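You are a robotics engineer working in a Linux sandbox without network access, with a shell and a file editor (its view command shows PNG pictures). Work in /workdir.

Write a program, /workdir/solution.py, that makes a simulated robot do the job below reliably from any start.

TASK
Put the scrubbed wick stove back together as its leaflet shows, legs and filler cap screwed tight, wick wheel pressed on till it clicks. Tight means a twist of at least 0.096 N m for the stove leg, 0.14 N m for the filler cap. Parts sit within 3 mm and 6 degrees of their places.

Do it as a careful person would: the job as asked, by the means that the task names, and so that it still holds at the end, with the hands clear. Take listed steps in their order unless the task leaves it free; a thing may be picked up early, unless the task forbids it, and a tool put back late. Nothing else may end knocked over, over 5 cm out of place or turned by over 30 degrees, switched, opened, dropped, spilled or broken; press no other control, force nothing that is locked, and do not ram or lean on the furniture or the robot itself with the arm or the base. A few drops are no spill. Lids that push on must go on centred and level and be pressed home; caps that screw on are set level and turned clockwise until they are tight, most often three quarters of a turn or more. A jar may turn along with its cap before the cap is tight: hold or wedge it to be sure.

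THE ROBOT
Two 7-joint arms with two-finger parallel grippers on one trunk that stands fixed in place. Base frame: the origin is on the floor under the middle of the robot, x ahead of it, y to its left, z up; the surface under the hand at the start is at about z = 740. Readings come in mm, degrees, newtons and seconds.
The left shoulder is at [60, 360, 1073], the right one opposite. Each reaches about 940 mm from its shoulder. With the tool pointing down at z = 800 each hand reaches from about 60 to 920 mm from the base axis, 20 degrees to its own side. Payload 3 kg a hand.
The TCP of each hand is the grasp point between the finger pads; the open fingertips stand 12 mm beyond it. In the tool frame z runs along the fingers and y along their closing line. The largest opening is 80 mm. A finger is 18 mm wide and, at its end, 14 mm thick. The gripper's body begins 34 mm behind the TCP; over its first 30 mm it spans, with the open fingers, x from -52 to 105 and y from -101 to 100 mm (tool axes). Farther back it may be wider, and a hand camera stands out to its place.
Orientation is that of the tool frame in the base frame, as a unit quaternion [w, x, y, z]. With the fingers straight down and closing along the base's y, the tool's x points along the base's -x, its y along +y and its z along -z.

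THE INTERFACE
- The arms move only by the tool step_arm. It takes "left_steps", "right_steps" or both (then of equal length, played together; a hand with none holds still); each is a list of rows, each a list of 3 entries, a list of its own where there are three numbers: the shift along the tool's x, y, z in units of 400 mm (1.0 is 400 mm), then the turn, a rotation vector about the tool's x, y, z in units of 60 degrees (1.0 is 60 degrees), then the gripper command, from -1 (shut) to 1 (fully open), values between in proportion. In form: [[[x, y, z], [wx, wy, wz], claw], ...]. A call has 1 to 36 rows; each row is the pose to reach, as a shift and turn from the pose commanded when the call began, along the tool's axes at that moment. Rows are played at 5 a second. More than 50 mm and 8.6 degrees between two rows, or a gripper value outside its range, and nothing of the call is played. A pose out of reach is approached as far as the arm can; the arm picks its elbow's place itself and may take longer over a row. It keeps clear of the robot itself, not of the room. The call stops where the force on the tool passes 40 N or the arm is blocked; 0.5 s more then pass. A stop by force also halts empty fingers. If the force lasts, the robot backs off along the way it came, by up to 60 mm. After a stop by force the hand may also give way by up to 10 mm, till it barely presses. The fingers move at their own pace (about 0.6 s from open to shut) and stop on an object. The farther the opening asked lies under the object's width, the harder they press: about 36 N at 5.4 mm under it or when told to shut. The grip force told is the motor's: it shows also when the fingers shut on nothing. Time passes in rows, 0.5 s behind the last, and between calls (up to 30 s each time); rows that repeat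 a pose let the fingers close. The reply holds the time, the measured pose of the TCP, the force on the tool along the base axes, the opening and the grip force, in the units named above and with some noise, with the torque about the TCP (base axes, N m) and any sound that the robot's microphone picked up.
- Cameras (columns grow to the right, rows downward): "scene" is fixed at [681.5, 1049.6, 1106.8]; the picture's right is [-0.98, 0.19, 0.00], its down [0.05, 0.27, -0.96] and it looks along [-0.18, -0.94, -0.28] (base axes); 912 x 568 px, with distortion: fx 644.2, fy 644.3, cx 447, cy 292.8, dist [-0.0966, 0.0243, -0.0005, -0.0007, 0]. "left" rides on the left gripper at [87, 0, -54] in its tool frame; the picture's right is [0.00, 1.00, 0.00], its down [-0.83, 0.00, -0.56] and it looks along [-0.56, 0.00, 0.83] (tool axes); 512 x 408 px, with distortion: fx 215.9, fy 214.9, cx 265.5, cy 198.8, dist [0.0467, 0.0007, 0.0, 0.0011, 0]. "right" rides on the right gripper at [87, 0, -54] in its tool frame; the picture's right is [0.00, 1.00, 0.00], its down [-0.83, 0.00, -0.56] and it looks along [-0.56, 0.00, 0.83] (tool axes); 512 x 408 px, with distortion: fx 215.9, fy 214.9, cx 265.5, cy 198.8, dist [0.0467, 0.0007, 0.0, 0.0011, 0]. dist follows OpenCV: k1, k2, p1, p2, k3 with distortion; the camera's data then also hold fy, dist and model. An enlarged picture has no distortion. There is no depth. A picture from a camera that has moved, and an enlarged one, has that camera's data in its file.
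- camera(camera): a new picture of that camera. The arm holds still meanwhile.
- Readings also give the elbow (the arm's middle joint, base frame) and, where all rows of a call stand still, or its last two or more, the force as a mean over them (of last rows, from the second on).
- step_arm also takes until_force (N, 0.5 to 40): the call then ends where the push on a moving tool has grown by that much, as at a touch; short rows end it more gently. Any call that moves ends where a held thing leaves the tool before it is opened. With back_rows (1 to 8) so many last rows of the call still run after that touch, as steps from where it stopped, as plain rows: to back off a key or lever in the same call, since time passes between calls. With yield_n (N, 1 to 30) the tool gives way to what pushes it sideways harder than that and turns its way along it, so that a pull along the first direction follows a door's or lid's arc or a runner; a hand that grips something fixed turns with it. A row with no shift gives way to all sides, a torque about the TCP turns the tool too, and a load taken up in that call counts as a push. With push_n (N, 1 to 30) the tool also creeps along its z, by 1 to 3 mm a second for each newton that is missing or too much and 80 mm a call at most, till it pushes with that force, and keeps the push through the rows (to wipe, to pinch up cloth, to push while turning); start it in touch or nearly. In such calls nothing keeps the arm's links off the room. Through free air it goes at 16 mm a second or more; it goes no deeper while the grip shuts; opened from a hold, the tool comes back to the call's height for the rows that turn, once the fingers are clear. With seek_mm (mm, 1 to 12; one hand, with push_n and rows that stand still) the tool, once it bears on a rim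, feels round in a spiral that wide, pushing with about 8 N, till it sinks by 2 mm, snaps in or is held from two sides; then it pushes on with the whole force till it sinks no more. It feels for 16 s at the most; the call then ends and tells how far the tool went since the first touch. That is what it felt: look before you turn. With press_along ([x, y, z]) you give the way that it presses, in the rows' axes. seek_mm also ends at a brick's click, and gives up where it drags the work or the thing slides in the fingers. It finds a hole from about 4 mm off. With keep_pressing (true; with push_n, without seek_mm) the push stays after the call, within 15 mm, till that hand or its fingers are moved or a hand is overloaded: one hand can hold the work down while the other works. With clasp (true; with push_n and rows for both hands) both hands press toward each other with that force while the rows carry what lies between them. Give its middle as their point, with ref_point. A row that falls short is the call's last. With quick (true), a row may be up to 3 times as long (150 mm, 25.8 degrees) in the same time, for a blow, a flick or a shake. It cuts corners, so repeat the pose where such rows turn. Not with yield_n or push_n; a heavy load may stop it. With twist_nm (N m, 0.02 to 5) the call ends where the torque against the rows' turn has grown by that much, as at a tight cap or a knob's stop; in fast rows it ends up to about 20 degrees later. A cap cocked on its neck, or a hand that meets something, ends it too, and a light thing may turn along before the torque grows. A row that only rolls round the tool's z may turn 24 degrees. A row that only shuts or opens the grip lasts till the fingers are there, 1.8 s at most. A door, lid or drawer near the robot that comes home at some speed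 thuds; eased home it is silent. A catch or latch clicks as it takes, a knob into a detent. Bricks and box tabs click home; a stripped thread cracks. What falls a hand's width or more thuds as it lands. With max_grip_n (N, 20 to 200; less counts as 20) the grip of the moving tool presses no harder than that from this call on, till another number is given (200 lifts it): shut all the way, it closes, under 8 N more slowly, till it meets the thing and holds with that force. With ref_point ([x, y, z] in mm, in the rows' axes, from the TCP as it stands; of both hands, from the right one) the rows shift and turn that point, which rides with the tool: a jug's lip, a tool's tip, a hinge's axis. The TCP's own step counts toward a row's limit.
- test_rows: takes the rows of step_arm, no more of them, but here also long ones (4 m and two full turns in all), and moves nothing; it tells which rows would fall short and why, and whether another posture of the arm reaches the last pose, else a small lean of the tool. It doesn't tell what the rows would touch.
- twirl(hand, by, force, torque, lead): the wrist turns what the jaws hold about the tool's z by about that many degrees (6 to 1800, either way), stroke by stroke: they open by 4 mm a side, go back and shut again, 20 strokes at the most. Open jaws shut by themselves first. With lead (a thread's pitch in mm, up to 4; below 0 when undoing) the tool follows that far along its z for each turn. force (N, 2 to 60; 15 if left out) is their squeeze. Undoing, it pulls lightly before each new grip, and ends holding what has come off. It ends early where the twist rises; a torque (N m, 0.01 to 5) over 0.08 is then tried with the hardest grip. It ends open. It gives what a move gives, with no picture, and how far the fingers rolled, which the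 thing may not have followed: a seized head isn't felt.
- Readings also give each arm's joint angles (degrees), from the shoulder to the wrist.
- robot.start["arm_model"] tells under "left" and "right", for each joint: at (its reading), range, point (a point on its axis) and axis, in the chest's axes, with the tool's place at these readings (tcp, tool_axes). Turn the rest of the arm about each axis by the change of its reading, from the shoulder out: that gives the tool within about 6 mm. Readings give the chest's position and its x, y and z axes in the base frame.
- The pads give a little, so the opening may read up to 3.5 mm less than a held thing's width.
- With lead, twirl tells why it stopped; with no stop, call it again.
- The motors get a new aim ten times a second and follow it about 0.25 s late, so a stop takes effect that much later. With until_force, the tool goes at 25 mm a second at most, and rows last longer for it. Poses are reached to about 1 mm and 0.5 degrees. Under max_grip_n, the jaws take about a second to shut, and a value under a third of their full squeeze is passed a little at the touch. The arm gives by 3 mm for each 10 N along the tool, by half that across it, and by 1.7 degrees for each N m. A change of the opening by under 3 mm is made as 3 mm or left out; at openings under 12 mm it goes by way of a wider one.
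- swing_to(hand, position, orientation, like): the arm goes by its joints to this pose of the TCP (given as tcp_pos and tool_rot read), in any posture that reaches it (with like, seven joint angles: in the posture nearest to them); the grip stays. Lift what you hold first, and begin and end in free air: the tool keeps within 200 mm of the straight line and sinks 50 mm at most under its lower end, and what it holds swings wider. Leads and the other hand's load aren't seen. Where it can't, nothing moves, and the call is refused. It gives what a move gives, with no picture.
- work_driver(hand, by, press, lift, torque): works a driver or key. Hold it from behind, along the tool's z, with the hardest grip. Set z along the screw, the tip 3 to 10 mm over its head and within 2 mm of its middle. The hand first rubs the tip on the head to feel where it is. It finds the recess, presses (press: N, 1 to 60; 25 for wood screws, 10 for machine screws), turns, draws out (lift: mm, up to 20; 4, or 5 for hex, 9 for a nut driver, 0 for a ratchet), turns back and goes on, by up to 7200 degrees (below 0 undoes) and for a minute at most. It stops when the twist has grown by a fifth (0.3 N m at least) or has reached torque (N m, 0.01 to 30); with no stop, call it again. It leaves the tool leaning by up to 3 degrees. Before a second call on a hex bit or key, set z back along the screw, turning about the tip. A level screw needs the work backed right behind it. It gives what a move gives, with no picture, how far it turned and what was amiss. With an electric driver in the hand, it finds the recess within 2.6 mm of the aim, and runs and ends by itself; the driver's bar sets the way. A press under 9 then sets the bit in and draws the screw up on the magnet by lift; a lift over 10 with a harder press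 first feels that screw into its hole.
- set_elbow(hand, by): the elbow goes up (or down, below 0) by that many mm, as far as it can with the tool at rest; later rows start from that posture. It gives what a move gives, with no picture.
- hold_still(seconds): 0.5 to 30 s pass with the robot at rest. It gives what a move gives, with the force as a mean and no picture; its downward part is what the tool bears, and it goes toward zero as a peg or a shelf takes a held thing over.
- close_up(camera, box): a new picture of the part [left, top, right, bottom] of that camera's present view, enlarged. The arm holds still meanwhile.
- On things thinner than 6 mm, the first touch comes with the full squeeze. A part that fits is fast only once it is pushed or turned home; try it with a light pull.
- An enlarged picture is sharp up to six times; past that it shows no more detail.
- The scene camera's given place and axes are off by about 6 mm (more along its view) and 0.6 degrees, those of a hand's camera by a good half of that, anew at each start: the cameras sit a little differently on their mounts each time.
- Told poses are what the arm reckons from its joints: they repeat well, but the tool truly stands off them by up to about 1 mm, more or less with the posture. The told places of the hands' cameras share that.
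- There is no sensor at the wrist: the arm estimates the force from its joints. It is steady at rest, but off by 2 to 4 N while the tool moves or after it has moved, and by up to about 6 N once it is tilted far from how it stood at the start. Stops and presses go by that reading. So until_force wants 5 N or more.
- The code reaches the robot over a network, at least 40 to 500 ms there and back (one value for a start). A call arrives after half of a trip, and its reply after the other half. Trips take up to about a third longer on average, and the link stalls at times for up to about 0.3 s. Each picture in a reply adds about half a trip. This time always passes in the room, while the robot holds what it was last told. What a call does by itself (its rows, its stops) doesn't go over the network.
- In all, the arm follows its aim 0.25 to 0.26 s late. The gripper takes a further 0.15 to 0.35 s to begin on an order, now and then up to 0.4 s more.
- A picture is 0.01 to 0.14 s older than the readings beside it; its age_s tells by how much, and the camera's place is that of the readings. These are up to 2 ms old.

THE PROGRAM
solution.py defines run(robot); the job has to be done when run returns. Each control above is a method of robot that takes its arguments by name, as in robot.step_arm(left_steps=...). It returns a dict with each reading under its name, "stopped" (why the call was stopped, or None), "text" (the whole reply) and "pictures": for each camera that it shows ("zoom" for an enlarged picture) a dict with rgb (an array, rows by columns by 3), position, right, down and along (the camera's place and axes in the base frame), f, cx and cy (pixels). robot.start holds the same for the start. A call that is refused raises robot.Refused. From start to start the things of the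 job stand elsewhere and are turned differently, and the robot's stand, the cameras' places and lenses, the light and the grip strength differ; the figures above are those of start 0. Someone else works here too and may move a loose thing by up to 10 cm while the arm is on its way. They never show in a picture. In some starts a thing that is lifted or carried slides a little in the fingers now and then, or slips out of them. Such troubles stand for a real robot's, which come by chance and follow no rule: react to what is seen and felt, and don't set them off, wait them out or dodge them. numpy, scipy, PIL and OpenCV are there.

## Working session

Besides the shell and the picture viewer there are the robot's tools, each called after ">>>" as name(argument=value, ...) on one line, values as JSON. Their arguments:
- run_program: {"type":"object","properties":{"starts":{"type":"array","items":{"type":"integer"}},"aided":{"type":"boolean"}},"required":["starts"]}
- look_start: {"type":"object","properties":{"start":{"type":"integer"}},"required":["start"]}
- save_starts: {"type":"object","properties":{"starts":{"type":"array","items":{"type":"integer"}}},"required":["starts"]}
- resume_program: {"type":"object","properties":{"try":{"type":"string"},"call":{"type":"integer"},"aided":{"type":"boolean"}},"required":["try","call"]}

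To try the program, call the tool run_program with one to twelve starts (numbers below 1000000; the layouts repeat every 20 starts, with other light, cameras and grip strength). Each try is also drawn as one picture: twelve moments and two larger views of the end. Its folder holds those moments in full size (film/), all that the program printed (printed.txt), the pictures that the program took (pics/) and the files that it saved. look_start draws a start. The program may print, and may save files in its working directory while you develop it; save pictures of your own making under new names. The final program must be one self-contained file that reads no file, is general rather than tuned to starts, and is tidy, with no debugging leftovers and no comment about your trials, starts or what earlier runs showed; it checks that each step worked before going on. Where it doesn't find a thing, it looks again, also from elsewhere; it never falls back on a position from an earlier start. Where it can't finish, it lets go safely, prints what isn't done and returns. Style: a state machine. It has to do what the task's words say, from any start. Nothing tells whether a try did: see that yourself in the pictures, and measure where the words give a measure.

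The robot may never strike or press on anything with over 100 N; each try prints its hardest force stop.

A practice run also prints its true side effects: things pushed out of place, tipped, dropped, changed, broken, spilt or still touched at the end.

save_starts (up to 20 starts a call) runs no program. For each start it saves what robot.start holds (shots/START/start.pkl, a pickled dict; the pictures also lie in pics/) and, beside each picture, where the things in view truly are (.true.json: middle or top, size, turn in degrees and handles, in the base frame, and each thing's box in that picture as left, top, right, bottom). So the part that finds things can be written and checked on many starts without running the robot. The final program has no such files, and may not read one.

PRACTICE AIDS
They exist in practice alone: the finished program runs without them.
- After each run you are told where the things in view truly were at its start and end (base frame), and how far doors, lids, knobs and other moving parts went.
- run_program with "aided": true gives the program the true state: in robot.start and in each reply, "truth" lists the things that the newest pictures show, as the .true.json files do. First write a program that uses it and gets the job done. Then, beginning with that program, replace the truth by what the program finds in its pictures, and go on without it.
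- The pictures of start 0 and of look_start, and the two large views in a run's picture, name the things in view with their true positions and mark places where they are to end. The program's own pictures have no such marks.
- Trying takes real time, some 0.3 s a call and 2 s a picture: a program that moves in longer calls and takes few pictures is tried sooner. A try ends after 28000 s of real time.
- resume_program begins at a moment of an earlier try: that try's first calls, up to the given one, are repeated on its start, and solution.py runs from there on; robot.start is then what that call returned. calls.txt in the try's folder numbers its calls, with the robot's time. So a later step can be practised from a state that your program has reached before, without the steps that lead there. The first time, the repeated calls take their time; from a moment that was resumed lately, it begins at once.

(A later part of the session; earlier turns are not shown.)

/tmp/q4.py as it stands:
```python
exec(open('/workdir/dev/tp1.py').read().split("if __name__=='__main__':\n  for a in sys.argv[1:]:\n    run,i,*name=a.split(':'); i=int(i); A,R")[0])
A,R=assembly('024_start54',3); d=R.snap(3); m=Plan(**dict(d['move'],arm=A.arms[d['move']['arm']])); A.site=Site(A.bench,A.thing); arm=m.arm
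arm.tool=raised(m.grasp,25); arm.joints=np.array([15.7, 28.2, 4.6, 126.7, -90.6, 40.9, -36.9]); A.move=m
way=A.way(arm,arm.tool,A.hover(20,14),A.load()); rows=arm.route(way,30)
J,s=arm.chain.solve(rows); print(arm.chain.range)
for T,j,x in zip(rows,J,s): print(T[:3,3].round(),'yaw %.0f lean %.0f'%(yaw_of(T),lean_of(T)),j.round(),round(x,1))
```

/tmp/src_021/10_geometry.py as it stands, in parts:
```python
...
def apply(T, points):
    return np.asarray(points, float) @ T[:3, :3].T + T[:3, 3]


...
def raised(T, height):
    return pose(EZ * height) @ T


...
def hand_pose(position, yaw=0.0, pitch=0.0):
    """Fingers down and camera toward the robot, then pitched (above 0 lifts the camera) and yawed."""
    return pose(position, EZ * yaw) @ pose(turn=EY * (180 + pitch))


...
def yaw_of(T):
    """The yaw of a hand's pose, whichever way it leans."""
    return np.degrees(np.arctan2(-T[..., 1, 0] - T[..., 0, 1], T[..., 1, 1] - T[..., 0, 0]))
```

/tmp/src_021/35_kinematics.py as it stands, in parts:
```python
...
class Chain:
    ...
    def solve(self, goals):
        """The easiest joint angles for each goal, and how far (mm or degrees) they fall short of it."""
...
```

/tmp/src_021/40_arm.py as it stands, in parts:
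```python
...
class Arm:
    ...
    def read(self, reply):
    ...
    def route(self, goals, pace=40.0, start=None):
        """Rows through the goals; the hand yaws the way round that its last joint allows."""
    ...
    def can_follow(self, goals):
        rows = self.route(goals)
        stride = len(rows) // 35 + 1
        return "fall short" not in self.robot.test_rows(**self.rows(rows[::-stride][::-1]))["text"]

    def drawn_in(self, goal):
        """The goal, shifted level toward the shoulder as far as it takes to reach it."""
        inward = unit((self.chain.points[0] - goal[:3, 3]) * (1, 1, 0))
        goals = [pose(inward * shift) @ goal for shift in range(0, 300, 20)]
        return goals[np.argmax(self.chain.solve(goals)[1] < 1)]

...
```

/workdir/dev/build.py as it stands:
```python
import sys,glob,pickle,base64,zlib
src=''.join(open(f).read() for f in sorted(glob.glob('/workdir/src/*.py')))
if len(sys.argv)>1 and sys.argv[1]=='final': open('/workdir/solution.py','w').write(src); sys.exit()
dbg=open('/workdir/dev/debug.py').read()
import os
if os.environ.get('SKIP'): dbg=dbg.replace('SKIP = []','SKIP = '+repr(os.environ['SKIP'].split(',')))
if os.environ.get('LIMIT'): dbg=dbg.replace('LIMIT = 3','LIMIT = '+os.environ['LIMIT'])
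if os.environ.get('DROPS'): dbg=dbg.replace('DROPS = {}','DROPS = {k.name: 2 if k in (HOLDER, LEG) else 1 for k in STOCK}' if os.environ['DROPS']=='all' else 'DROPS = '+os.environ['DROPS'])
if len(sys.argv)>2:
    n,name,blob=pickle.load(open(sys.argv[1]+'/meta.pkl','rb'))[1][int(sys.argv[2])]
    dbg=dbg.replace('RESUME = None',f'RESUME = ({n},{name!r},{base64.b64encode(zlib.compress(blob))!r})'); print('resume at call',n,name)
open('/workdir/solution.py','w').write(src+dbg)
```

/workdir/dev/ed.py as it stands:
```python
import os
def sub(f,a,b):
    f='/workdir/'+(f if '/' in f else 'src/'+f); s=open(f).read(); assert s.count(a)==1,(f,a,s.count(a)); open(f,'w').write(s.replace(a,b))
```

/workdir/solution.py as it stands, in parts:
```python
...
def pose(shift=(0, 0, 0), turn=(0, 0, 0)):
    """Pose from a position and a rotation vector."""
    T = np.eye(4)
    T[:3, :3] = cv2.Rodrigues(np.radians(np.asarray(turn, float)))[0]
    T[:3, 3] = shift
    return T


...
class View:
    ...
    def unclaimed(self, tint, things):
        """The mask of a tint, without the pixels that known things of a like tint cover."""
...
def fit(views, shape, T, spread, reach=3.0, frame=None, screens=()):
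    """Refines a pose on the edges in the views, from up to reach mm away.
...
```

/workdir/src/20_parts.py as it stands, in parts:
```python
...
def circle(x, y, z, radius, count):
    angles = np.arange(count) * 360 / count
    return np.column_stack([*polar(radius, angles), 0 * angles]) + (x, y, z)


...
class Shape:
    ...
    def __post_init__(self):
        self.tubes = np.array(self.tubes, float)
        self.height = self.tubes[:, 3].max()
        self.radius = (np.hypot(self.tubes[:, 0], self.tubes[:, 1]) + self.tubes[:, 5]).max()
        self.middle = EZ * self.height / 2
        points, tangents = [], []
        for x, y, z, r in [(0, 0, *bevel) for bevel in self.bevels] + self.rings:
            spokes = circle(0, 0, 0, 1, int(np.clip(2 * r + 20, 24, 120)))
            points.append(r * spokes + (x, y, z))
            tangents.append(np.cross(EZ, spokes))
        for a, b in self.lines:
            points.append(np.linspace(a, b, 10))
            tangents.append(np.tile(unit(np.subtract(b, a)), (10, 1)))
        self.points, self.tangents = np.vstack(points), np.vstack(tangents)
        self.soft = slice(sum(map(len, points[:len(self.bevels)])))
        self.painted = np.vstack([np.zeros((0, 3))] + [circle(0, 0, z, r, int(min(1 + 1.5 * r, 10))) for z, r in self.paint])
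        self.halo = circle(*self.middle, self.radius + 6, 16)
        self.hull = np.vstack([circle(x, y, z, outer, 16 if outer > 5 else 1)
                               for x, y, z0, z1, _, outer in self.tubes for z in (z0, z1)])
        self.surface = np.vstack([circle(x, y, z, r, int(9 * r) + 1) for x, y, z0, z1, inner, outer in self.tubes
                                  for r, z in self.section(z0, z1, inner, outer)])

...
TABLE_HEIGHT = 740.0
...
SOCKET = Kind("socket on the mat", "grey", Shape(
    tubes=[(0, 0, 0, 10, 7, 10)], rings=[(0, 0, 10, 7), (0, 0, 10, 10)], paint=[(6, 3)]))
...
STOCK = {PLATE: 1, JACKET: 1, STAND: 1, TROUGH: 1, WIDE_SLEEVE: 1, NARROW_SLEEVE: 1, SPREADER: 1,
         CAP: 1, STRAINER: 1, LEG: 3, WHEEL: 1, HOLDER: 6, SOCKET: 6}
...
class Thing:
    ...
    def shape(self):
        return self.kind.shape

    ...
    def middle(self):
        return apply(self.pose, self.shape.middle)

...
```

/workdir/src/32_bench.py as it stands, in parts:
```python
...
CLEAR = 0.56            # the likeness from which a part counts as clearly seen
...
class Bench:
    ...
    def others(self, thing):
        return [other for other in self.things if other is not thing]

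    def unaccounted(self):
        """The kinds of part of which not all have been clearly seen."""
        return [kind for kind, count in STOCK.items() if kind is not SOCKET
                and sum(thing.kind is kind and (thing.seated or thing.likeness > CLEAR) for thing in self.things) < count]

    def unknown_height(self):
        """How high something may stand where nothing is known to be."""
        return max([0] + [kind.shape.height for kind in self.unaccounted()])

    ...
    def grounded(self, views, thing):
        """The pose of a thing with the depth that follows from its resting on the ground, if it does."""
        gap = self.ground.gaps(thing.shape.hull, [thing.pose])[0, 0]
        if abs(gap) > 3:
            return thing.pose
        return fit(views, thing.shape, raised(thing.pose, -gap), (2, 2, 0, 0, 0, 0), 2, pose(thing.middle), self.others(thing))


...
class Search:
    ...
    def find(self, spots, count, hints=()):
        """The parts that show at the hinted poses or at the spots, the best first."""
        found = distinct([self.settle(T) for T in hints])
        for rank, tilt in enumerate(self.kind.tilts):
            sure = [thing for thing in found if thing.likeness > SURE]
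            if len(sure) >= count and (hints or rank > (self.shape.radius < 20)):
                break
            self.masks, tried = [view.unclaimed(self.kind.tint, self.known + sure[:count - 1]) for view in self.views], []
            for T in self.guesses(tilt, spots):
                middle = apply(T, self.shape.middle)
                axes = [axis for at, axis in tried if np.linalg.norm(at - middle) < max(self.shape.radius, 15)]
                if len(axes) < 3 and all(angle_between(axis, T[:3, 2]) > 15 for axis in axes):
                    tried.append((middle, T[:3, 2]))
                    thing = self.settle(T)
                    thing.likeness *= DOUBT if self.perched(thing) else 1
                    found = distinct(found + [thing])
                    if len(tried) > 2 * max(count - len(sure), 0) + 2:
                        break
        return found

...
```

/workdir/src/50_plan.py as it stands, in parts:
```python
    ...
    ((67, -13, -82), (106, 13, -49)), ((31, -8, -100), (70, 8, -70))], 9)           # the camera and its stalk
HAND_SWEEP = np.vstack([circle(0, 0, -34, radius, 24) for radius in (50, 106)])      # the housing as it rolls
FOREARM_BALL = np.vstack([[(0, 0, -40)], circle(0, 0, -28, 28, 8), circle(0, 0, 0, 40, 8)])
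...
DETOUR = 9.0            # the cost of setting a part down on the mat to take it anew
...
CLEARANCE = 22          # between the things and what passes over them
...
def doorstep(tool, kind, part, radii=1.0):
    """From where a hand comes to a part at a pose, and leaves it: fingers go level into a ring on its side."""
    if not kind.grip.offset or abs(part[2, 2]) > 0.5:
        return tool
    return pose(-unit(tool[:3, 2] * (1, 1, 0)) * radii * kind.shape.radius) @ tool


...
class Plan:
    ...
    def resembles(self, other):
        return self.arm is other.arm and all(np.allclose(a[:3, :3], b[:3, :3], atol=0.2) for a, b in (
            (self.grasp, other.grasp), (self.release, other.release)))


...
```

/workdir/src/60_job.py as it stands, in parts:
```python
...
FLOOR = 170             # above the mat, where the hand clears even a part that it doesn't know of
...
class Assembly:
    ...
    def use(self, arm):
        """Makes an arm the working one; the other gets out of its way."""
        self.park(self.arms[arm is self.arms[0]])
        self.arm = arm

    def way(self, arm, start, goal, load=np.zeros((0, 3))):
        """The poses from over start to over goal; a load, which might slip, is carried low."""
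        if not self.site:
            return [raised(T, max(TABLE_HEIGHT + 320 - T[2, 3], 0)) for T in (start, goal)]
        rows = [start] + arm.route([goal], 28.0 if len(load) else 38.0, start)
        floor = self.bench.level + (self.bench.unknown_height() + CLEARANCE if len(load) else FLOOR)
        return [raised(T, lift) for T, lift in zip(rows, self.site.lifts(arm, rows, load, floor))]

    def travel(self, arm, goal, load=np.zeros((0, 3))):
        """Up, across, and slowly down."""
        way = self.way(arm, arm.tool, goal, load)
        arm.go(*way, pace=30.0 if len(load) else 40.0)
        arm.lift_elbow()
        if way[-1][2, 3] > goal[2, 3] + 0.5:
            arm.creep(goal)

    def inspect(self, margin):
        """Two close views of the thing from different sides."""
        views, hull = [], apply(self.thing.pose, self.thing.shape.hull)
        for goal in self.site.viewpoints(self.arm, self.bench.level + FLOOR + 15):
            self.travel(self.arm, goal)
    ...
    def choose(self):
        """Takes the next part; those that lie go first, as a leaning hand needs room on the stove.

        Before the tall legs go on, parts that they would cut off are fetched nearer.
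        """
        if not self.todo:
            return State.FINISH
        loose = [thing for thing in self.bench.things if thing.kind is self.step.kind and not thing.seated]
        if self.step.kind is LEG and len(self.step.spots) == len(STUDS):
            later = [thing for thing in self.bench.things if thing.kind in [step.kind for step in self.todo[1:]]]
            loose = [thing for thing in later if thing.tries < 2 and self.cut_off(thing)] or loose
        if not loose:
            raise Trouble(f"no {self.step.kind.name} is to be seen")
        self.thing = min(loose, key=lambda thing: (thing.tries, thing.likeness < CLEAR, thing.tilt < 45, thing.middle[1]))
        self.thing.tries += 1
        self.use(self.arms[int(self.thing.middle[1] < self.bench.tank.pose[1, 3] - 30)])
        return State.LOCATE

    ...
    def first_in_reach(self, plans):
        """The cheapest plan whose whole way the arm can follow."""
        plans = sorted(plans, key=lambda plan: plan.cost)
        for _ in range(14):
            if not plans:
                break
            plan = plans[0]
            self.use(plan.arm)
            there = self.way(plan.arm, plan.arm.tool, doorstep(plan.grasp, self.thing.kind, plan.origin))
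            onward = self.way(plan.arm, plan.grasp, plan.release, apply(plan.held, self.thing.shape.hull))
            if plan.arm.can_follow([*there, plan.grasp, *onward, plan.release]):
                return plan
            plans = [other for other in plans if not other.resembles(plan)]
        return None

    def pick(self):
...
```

```bash
cd /workdir; python - <<'E'
exec(open('/workdir/dev/ed.py').read())
sub('40_arm.py','''    def drawn_in(self, goal):''','''    def contorts(self, rows):
        """Whether the arm could follow the rows only by swinging its elbow far out."""
        joints, short = self.chain.solve(rows)
        return short.max() > 25 or abs(np.diff(joints, axis=0)).max() > 60

    def drawn_in(self, goal):''')
sub('60_job.py','''        """The poses from over start to over goal; a load, which might slip, is carried low."""
        if not self.site:
            return [raised(T, max(TABLE_HEIGHT + 320 - T[2, 3], 0)) for T in (start, goal)]
        rows = [start] + arm.route([goal], 28.0 if len(load) else 38.0, start)
        floor = self.bench.level + (self.bench.unknown_height() + CLEARANCE if len(load) else FLOOR)
        return [raised(T, lift) for T, lift in zip(rows, self.site.lifts(arm, rows, load, floor))]
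''','''        """The poses from over start to over goal; a load, which might slip, is carried low.

        Where that spares the arm a contortion, an empty hand stays low too, or the hand straightens midway.
        """
        if not self.site:
            return [raised(T, max(TABLE_HEIGHT + 320 - T[2, 3], 0)) for T in (start, goal)]
        low = self.bench.unknown_height() + CLEARANCE
        pace, floors = (28.0, [low]) if len(load) else (38.0, [FLOOR, low])
        direct = [start] + arm.route([goal], pace, start)
        midway = direct[len(direct) // 2]
        straightened = [start] + arm.route([hand_pose(midway[:3, 3], yaw_of(midway)), goal], pace, start)
        ways = []
        for rows, floor in product((direct, straightened), floors):
            lifts = self.site.lifts(arm, rows, load, self.bench.level + floor)
            ways.append([raised(T, lift) for T, lift in zip(rows, lifts)])
            if not arm.contorts(ways[-1]):
                return ways[-1]
        return ways[0]
''')
sub('60_job.py','''        """The cheapest plan whose whole way the arm can follow."""
        plans = sorted(plans, key=lambda plan: plan.cost)
        for _ in range(14):
            if not plans:
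                break
            plan = plans[0]
            self.use(plan.arm)
            there = self.way(plan.arm, plan.arm.tool, doorstep(plan.grasp, self.thing.kind, plan.origin))
            onward = self.way(plan.arm, plan.grasp, plan.release, apply(plan.held, self.thing.shape.hull))
            if plan.arm.can_follow([*there, plan.grasp, *onward, plan.release]):
                return plan
            plans = [other for other in plans if not other.resembles(plan)]
        return None
''','''        """The cheapest plan whose whole way the arm can follow, with ease if there is such a one."""
        plans, makeshift = sorted(plans, key=lambda plan: plan.cost), None
        for _ in range(14):
            if not plans or (makeshift and plans[0].cost > makeshift.cost + DETOUR):
                break
            plan, arm = plans[0], plans[0].arm
            self.use(arm)
            there = self.way(arm, arm.tool, doorstep(plan.grasp, self.thing.kind, plan.origin))
            onward = self.way(arm, plan.grasp, plan.release, apply(plan.held, self.thing.shape.hull))
            if arm.can_follow([*there, plan.grasp, *onward, plan.release]):
                if not (arm.contorts(there) or arm.contorts(onward)):
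                    return plan
                makeshift = makeshift or plan
            plans = [other for other in plans if not other.resembles(plan)]
        return makeshift
''')
E
time python /tmp/q5.py
```

```text
019_start109 38 CARRY wick holder jump 32 short 0 yaw -179>-170 lean 46>45 [  20.   45.    9.   83.   20.   90. -148.] [  38.   39.  -16.   80.   33.  102. -153.]
019_start115 14 CARRY wick wheel jump 11 short 25 yaw -97>-130 lean 31>60 [ 72.  50. -12.  83. -46.  80. -47.] [ 35.  50.  41.  82. -77. 106. -42.]
019_start119 13 PICK wick wheel jump 8 short 19 yaw -140>-151 lean 12>45 [ 41. -24.  17. 168. -58.  47. -48.] [ 30. -26.  28. 170. -54.  44. -50.]
019_start123 23 CARRY filler cap jump 12 short 16 yaw -92>-11 lean 23>0 [ 41.   4.   3. 149.  -0.  27.  55.] [  3. -27.  35. 126.  16.  78.  42.]
019_start123 117 CARRY wick holder jump 104 short 0 yaw 32>60 lean 30>60 [ 47.  50.  -1.  74. -12. 115. -13.] [ 23.  52.  36.  71. -29. 127.   1.]
021_start42 13 CARRY fuel strainer jump 22 short 0 yaw 60>140 lean 28>45 [   6.   21.   -2.  142. -121.   34.  -20.] [  97.   85.  -58.  139.  122.   21. -194.]
021_start44 72 CARRY filler cap jump 55 short 37 yaw -60>-40 lean 31>60 [-20.  44.   3.  90.  19. 103.  18.] [-164.  -56.  135.   87.   43.  116.   -1.]
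021_start47 94 PICK wick holder jump 38 short 0 yaw -120>-180 lean 5>46 [  30.   -3.   12.  164. -120.   33.  -23.] [  31.  -22.    8.  169. -100.   24.  -48.]
021_start47 95 CARRY wick holder jump 40 short 0 yaw -180>-160 lean 46>45 [  20.   46.   12.   83.   25.   84. -139.] [   6.   50.   31.   83.   12.   81. -131.]
021_start51 15 PICK wick wheel jump 9 short 13 yaw -140>-160 lean 12>30 [  2. -23.  21. 168. -52.  15. -88.] [ 11. -22.  11. 169. -58.  18. -84.]
021_start51 16 CARRY wick wheel jump 18 short 6 yaw -160>-170 lean 30>30 [ 58.  26. -12. 119. -49.  28. -79.] [ 10.  14.  30. 139. -75.  32. -60.]
021_start51 52 PICK wick holder jump 32 short 0 yaw 140>-179 lean 5>31 [  29.    4.   11.  162. -116.   23.  -25.] [  -4.  -82.   90.  173.   85.   51. -174.]
021_start51 53 CARRY wick holder jump 50 short 0 yaw -179>-171 lean 31>60 [  18.   47.   11.   83.   25.  100. -149.] [-119.  -62.  128.   80.   62.  123. -169.]
021_start54 76 PICK wick holder jump 26 short 0 yaw -120>-180 lean 5>45 [  17.  -15.   13.  161. -109.   19.  -46.] [  13.  -15.   17.  161. -108.   18.  -46.]
021_start54 77 CARRY wick holder jump 42 short 0 yaw -180>-169 lean 45>45 [  15.   50.    8.   73.   17.   96. -150.] [  -3.   56.   36.   74.   -2.   94. -139.]
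024_start54 3 CARRY pot stand jump 144 short 59 yaw 137>40 lean 45>60 [  20.   18.   -3.  137.  146.   38. -164.] [ -65.   69.   70.  132. -163.   21.   82.]
123
real	0m34.671s
user	0m50.880s
sys	0m2.100s
```

```bash
cd /workdir; python - <<'E'
exec(open('/workdir/dev/ed.py').read())
sub('60_job.py','''        low = self.bench.unknown_height() + CLEARANCE
        pace, floors = (28.0, [low]) if len(load) else (38.0, [FLOOR, low])
''','''        level, thing = self.bench.level, self.site.thing
        low = level + self.bench.unknown_height() + CLEARANCE
        over = apply(thing.pose, thing.shape.hull)[:, 2].max() + CLEARANCE if thing else low
        pace, floors = (28.0, [low]) if len(load) else (38.0, [level + FLOOR, max(low, over)])
''')
sub('60_job.py','''            lifts = self.site.lifts(arm, rows, load, self.bench.level + floor)
            ways.append([raised(T, lift) for T, lift in zip(rows, lifts)])
''','''            ways.append([raised(T, lift) for T, lift in zip(rows, self.site.lifts(arm, rows, load, floor))])
''')
E
sed -i "s/assembly('024_start54',3); d=R.snap(3)/assembly('019_start123',117); d=R.snap(117); d['move'].setdefault('opening',20)/; s/arm.joints=np.array(.*); A.move/arm.joints=arm.chain.solve([arm.tool])[0][0]; A.move/" /tmp/q4.py; python /tmp/q4.py | tail -32;  python /tmp/q5.py | grep PICK
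```

```text
[[-164.  164.]
 [ -99.   99.]
 [-164.  164.]
 [  36.  174.]
 [-164.  164.]
 [ -33.  179.]
 [-209.  119.]]
[ 471. -445.  793.] yaw 32 lean 30 [ -12.   16.    2.  147.  107.   21. -147.] 0.0
[ 470. -418.  797.] yaw 34 lean 25 [  -5.   16.    2.  147.  109.   13. -144.] 0.0
[ 470. -391.  802.] yaw 35 lean 20 [-47.  21.  38. 162.   6. -15. -54.] 0.0
[ 469. -363.  808.] yaw 37 lean 15 [-18.  14.  14. 161.  -5. -10. -37.] 0.0
[ 468. -336.  813.] yaw 39 lean 12 [ 13.  12. -10. 160.  -3.  -3. -32.] 0.0
[ 468. -309.  818.] yaw 41 lean 10 [ 16.  10. -12. 156. -31.   7.  -6.] 0.0
[ 467. -282.  824.] yaw 42 lean 10 [ 15.   9.  -6. 153. -32.  18.  -2.] 0.0
[ 466. -254.  829.] yaw 44 lean 14 [ 19.  10.  -3. 149. -29.  27.  -1.] 0.0
[ 466. -241.  838.] yaw 45 lean 16 [ 21.   9.  -2. 147. -27.  33.  -2.] 0.0
[ 466. -227.  847.] yaw 46 lean 18 [ 23.   9.  -1. 144. -25.  39.  -3.] 0.0
[ 465. -200.  857.] yaw 48 lean 23 [ 27.  11.  -1. 138. -23.  49.  -3.] 0.0
[ 465. -186.  869.] yaw 48 lean 26 [ 29.  12.  -0. 135. -21.  54.  -4.] 0.0
[ 465. -172.  881.] yaw 49 lean 28 [ 31.  13.   0. 132. -20.  60.  -4.] 0.0
[ 464. -159.  888.] yaw 50 lean 31 [ 33.  14.   0. 128. -19.  65.  -5.] 0.0
[ 464. -145.  895.] yaw 51 lean 33 [ 34.  16.   0. 124. -18.  70.  -6.] 0.0
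[ 463. -118.  897.] yaw 53 lean 39 [ 37.  21.   0. 116. -17.  79.  -6.] 0.0
[463. -90. 897.] yaw 54 lean 44 [ 40.  27.  -0. 107. -15.  87.  -8.] 0.0
[462. -63. 897.] yaw 56 lean 49 [ 43.  34.  -0.  98. -14.  96.  -9.] 0.0
[461. -36. 897.] yaw 58 lean 55 [ 45.  41.  -1.  87. -13. 105. -11.] 0.0
[461.  -9. 892.] yaw 60 lean 60 [ 47.  50.  -1.  74. -12. 115. -13.] 0.0
019_start119 13 PICK wick wheel jump 8 short 19 yaw -140>-151 lean 12>45 [ 41. -24.  17. 168. -58.  47. -48.] [ 30. -26.  28. 170. -54.  44. -50.]
021_start47 94 PICK wick holder jump 38 short 0 yaw -120>-180 lean 5>46 [  30.   -3.   12.  164. -120.   33.  -23.] [  31.  -22.    8.  169. -100.   24.  -48.]
021_start51 15 PICK wick wheel jump 9 short 13 yaw -140>-160 lean 12>30 [  2. -23.  21. 168. -52.  15. -88.] [ 11. -22.  11. 169. -58.  18. -84.]
021_start51 52 PICK wick holder jump 32 short 0 yaw 140>-179 lean 5>31 [  29.    4.   11.  162. -116.   23.  -25.] [  -4.  -82.   90.  173.   85.   51. -174.]
021_start54 76 PICK wick holder jump 26 short 0 yaw -120>-180 lean 5>45 [  17.  -15.   13.  161. -109.   19.  -46.] [  13.  -15.   17.  161. -108.   18.  -46.]
```

```bash
cd /workdir; python - <<'E'
exec(open('/workdir/dev/ed.py').read())
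sub('20_parts.py','''        self.painted = np.vstack([np.zeros((0, 3))] + [circle(0, 0, z, r, int(min(1 + 1.5 * r, 10))) for z, r in self.paint])
''','''        self.painted = np.vstack([np.zeros((0, 3))]
                                 + [circle(0, 0, z, r, int(min(1 + 1.5 * r, 10))) for z, r in self.paint])
''')
sub('32_bench.py','''        return [kind for kind, count in STOCK.items() if kind is not SOCKET
                and sum(thing.kind is kind and (thing.seated or thing.likeness > CLEAR) for thing in self.things) < count]
''','''        clear = [thing.kind for thing in self.things if thing.seated or thing.likeness > CLEAR]
        return [kind for kind, count in STOCK.items() if kind is not SOCKET and clear.count(kind) < count]
''')
sub('32_bench.py','''        return fit(views, thing.shape, raised(thing.pose, -gap), (2, 2, 0, 0, 0, 0), 2, pose(thing.middle), self.others(thing))
''','''        resting = raised(thing.pose, -gap)
        return fit(views, thing.shape, resting, (2, 2, 0, 0, 0, 0), 2, pose(thing.middle), self.others(thing))
''')
sub('32_bench.py','''            self.masks, tried = [view.unclaimed(self.kind.tint, self.known + sure[:count - 1]) for view in self.views], []
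''','''            self.masks = [view.unclaimed(self.kind.tint, self.known + sure[:count - 1]) for view in self.views]
            tried = []
''')
sub('60_job.py','''        self.thing = min(loose, key=lambda thing: (thing.tries, thing.likeness < CLEAR, thing.tilt < 45, thing.middle[1]))
''','''        self.thing = min(loose, key=lambda part: (part.tries, part.likeness < CLEAR, part.tilt < 45, part.middle[1]))
''')
sub('50_plan.py','''HAND_SWEEP = np.vstack([circle(0, 0, -34, radius, 24) for radius in (50, 106)])      #''','''HAND_SWEEP = np.vstack([circle(0, 0, -34, radius, 24) for radius in (50, 106)])     #''')
E
python dev/build.py final; awk 'length>120{print FILENAME": "FNR": "length}' src/*.py; cat > dev/unused.py <<'E'
import ast,re,collections
src=open('/workdir/solution.py').read(); t=ast.parse(src)
uses=collections.Counter(); defs=[]
for n in ast.walk(t):
    if isinstance(n,ast.Name) and isinstance(n.ctx,ast.Load): uses[n.id]+=1
    if isinstance(n,ast.Attribute) and isinstance(n.ctx,ast.Load): uses[n.attr]+=1
    if isinstance(n,(ast.FunctionDef,ast.ClassDef)): defs.append((n.name,n.lineno))
    if isinstance(n,ast.Attribute) and isinstance(n.ctx,ast.Store): defs.append((n.attr,n.lineno))
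    if isinstance(n,ast.Name) and isinstance(n.ctx,ast.Store): defs.append((n.id,n.lineno))
    if isinstance(n,(ast.Import,ast.ImportFrom)): defs+=[(a.asname or a.name,n.lineno) for a in n.names]
print([d for d in defs if not uses[d[0]] and d[0]!='_' and not d[0].startswith('__')])
for f in ast.walk(t):
    if isinstance(f,ast.FunctionDef):
        loads={n.id for n in ast.walk(f) if isinstance(n,ast.Name) and isinstance(n.ctx,ast.Load)}
        names={n.id for n in ast.walk(f) if isinstance(n,ast.Name) and isinstance(n.ctx,ast.Store)}|{a.arg for a in f.args.args}
        if names-loads-{'_','self'}: print(f.name,names-loads-{'_','self'})
E
python dev/unused.py; wc solution.py; python dev/tplan.py "['019_start110','019_start123']" 2>&1 | tail -50
```

```text
[('calibrate', 1606), ('survey', 1638), ('choose', 1682), ('locate', 1700), ('carry', 1823), ('seat', 1848), ('fasten', 1871), ('verify', 1922), ('recover', 1957), ('finish', 1975)]
  1986  12523 101454 solution.py
== 019_start110 [555.  46.] [[-114.0, -440.0], [243.0, 440.0]]
  wick wheel     l0.70 [540. 374. 758.] tilt   0 l cost 19.0 yaw -170>-170 lean 30>30 crowd 7.5 1.0  1.2s
  wick holder    l0.82 [545. 507. 745.] tilt  92 l cost 15.3 yaw   91>-130 lean 32>60 crowd 0.0 0.5  0.4s
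  pot stand      l0.87 [ 789. -310.  764.] tilt   0 r cost  4.0 yaw   67>  60 lean  0> 0 crowd 0.0 0.0  0.4s
== 019_start123 [456. -54.] [[-115.0, -438.0], [243.0, 439.0]]
  filler cap     l0.79 [ 343. -508.  756.] tilt  22 r cost 17.0 yaw   94>  20 lean  7>15 crowd 1.0 0.0 REST [ 521. -322.] 0.5s
  wick holder    l0.86 [317. 218. 745.] tilt  91 r cost 16.8 yaw -176> 160 lean 31>60 crowd 0.5 0.5  0.9s
  pot stand      l0.76 [ 648. -467.  764.] tilt   7 r cost  5.9 yaw  -45>  60 lean  7> 0 crowd 0.5 0.0  0.5s
```

```bash
cd /workdir; cp -r src /tmp/src_025; LIMIT=9 python dev/build.py
```

```text
(no output)
```

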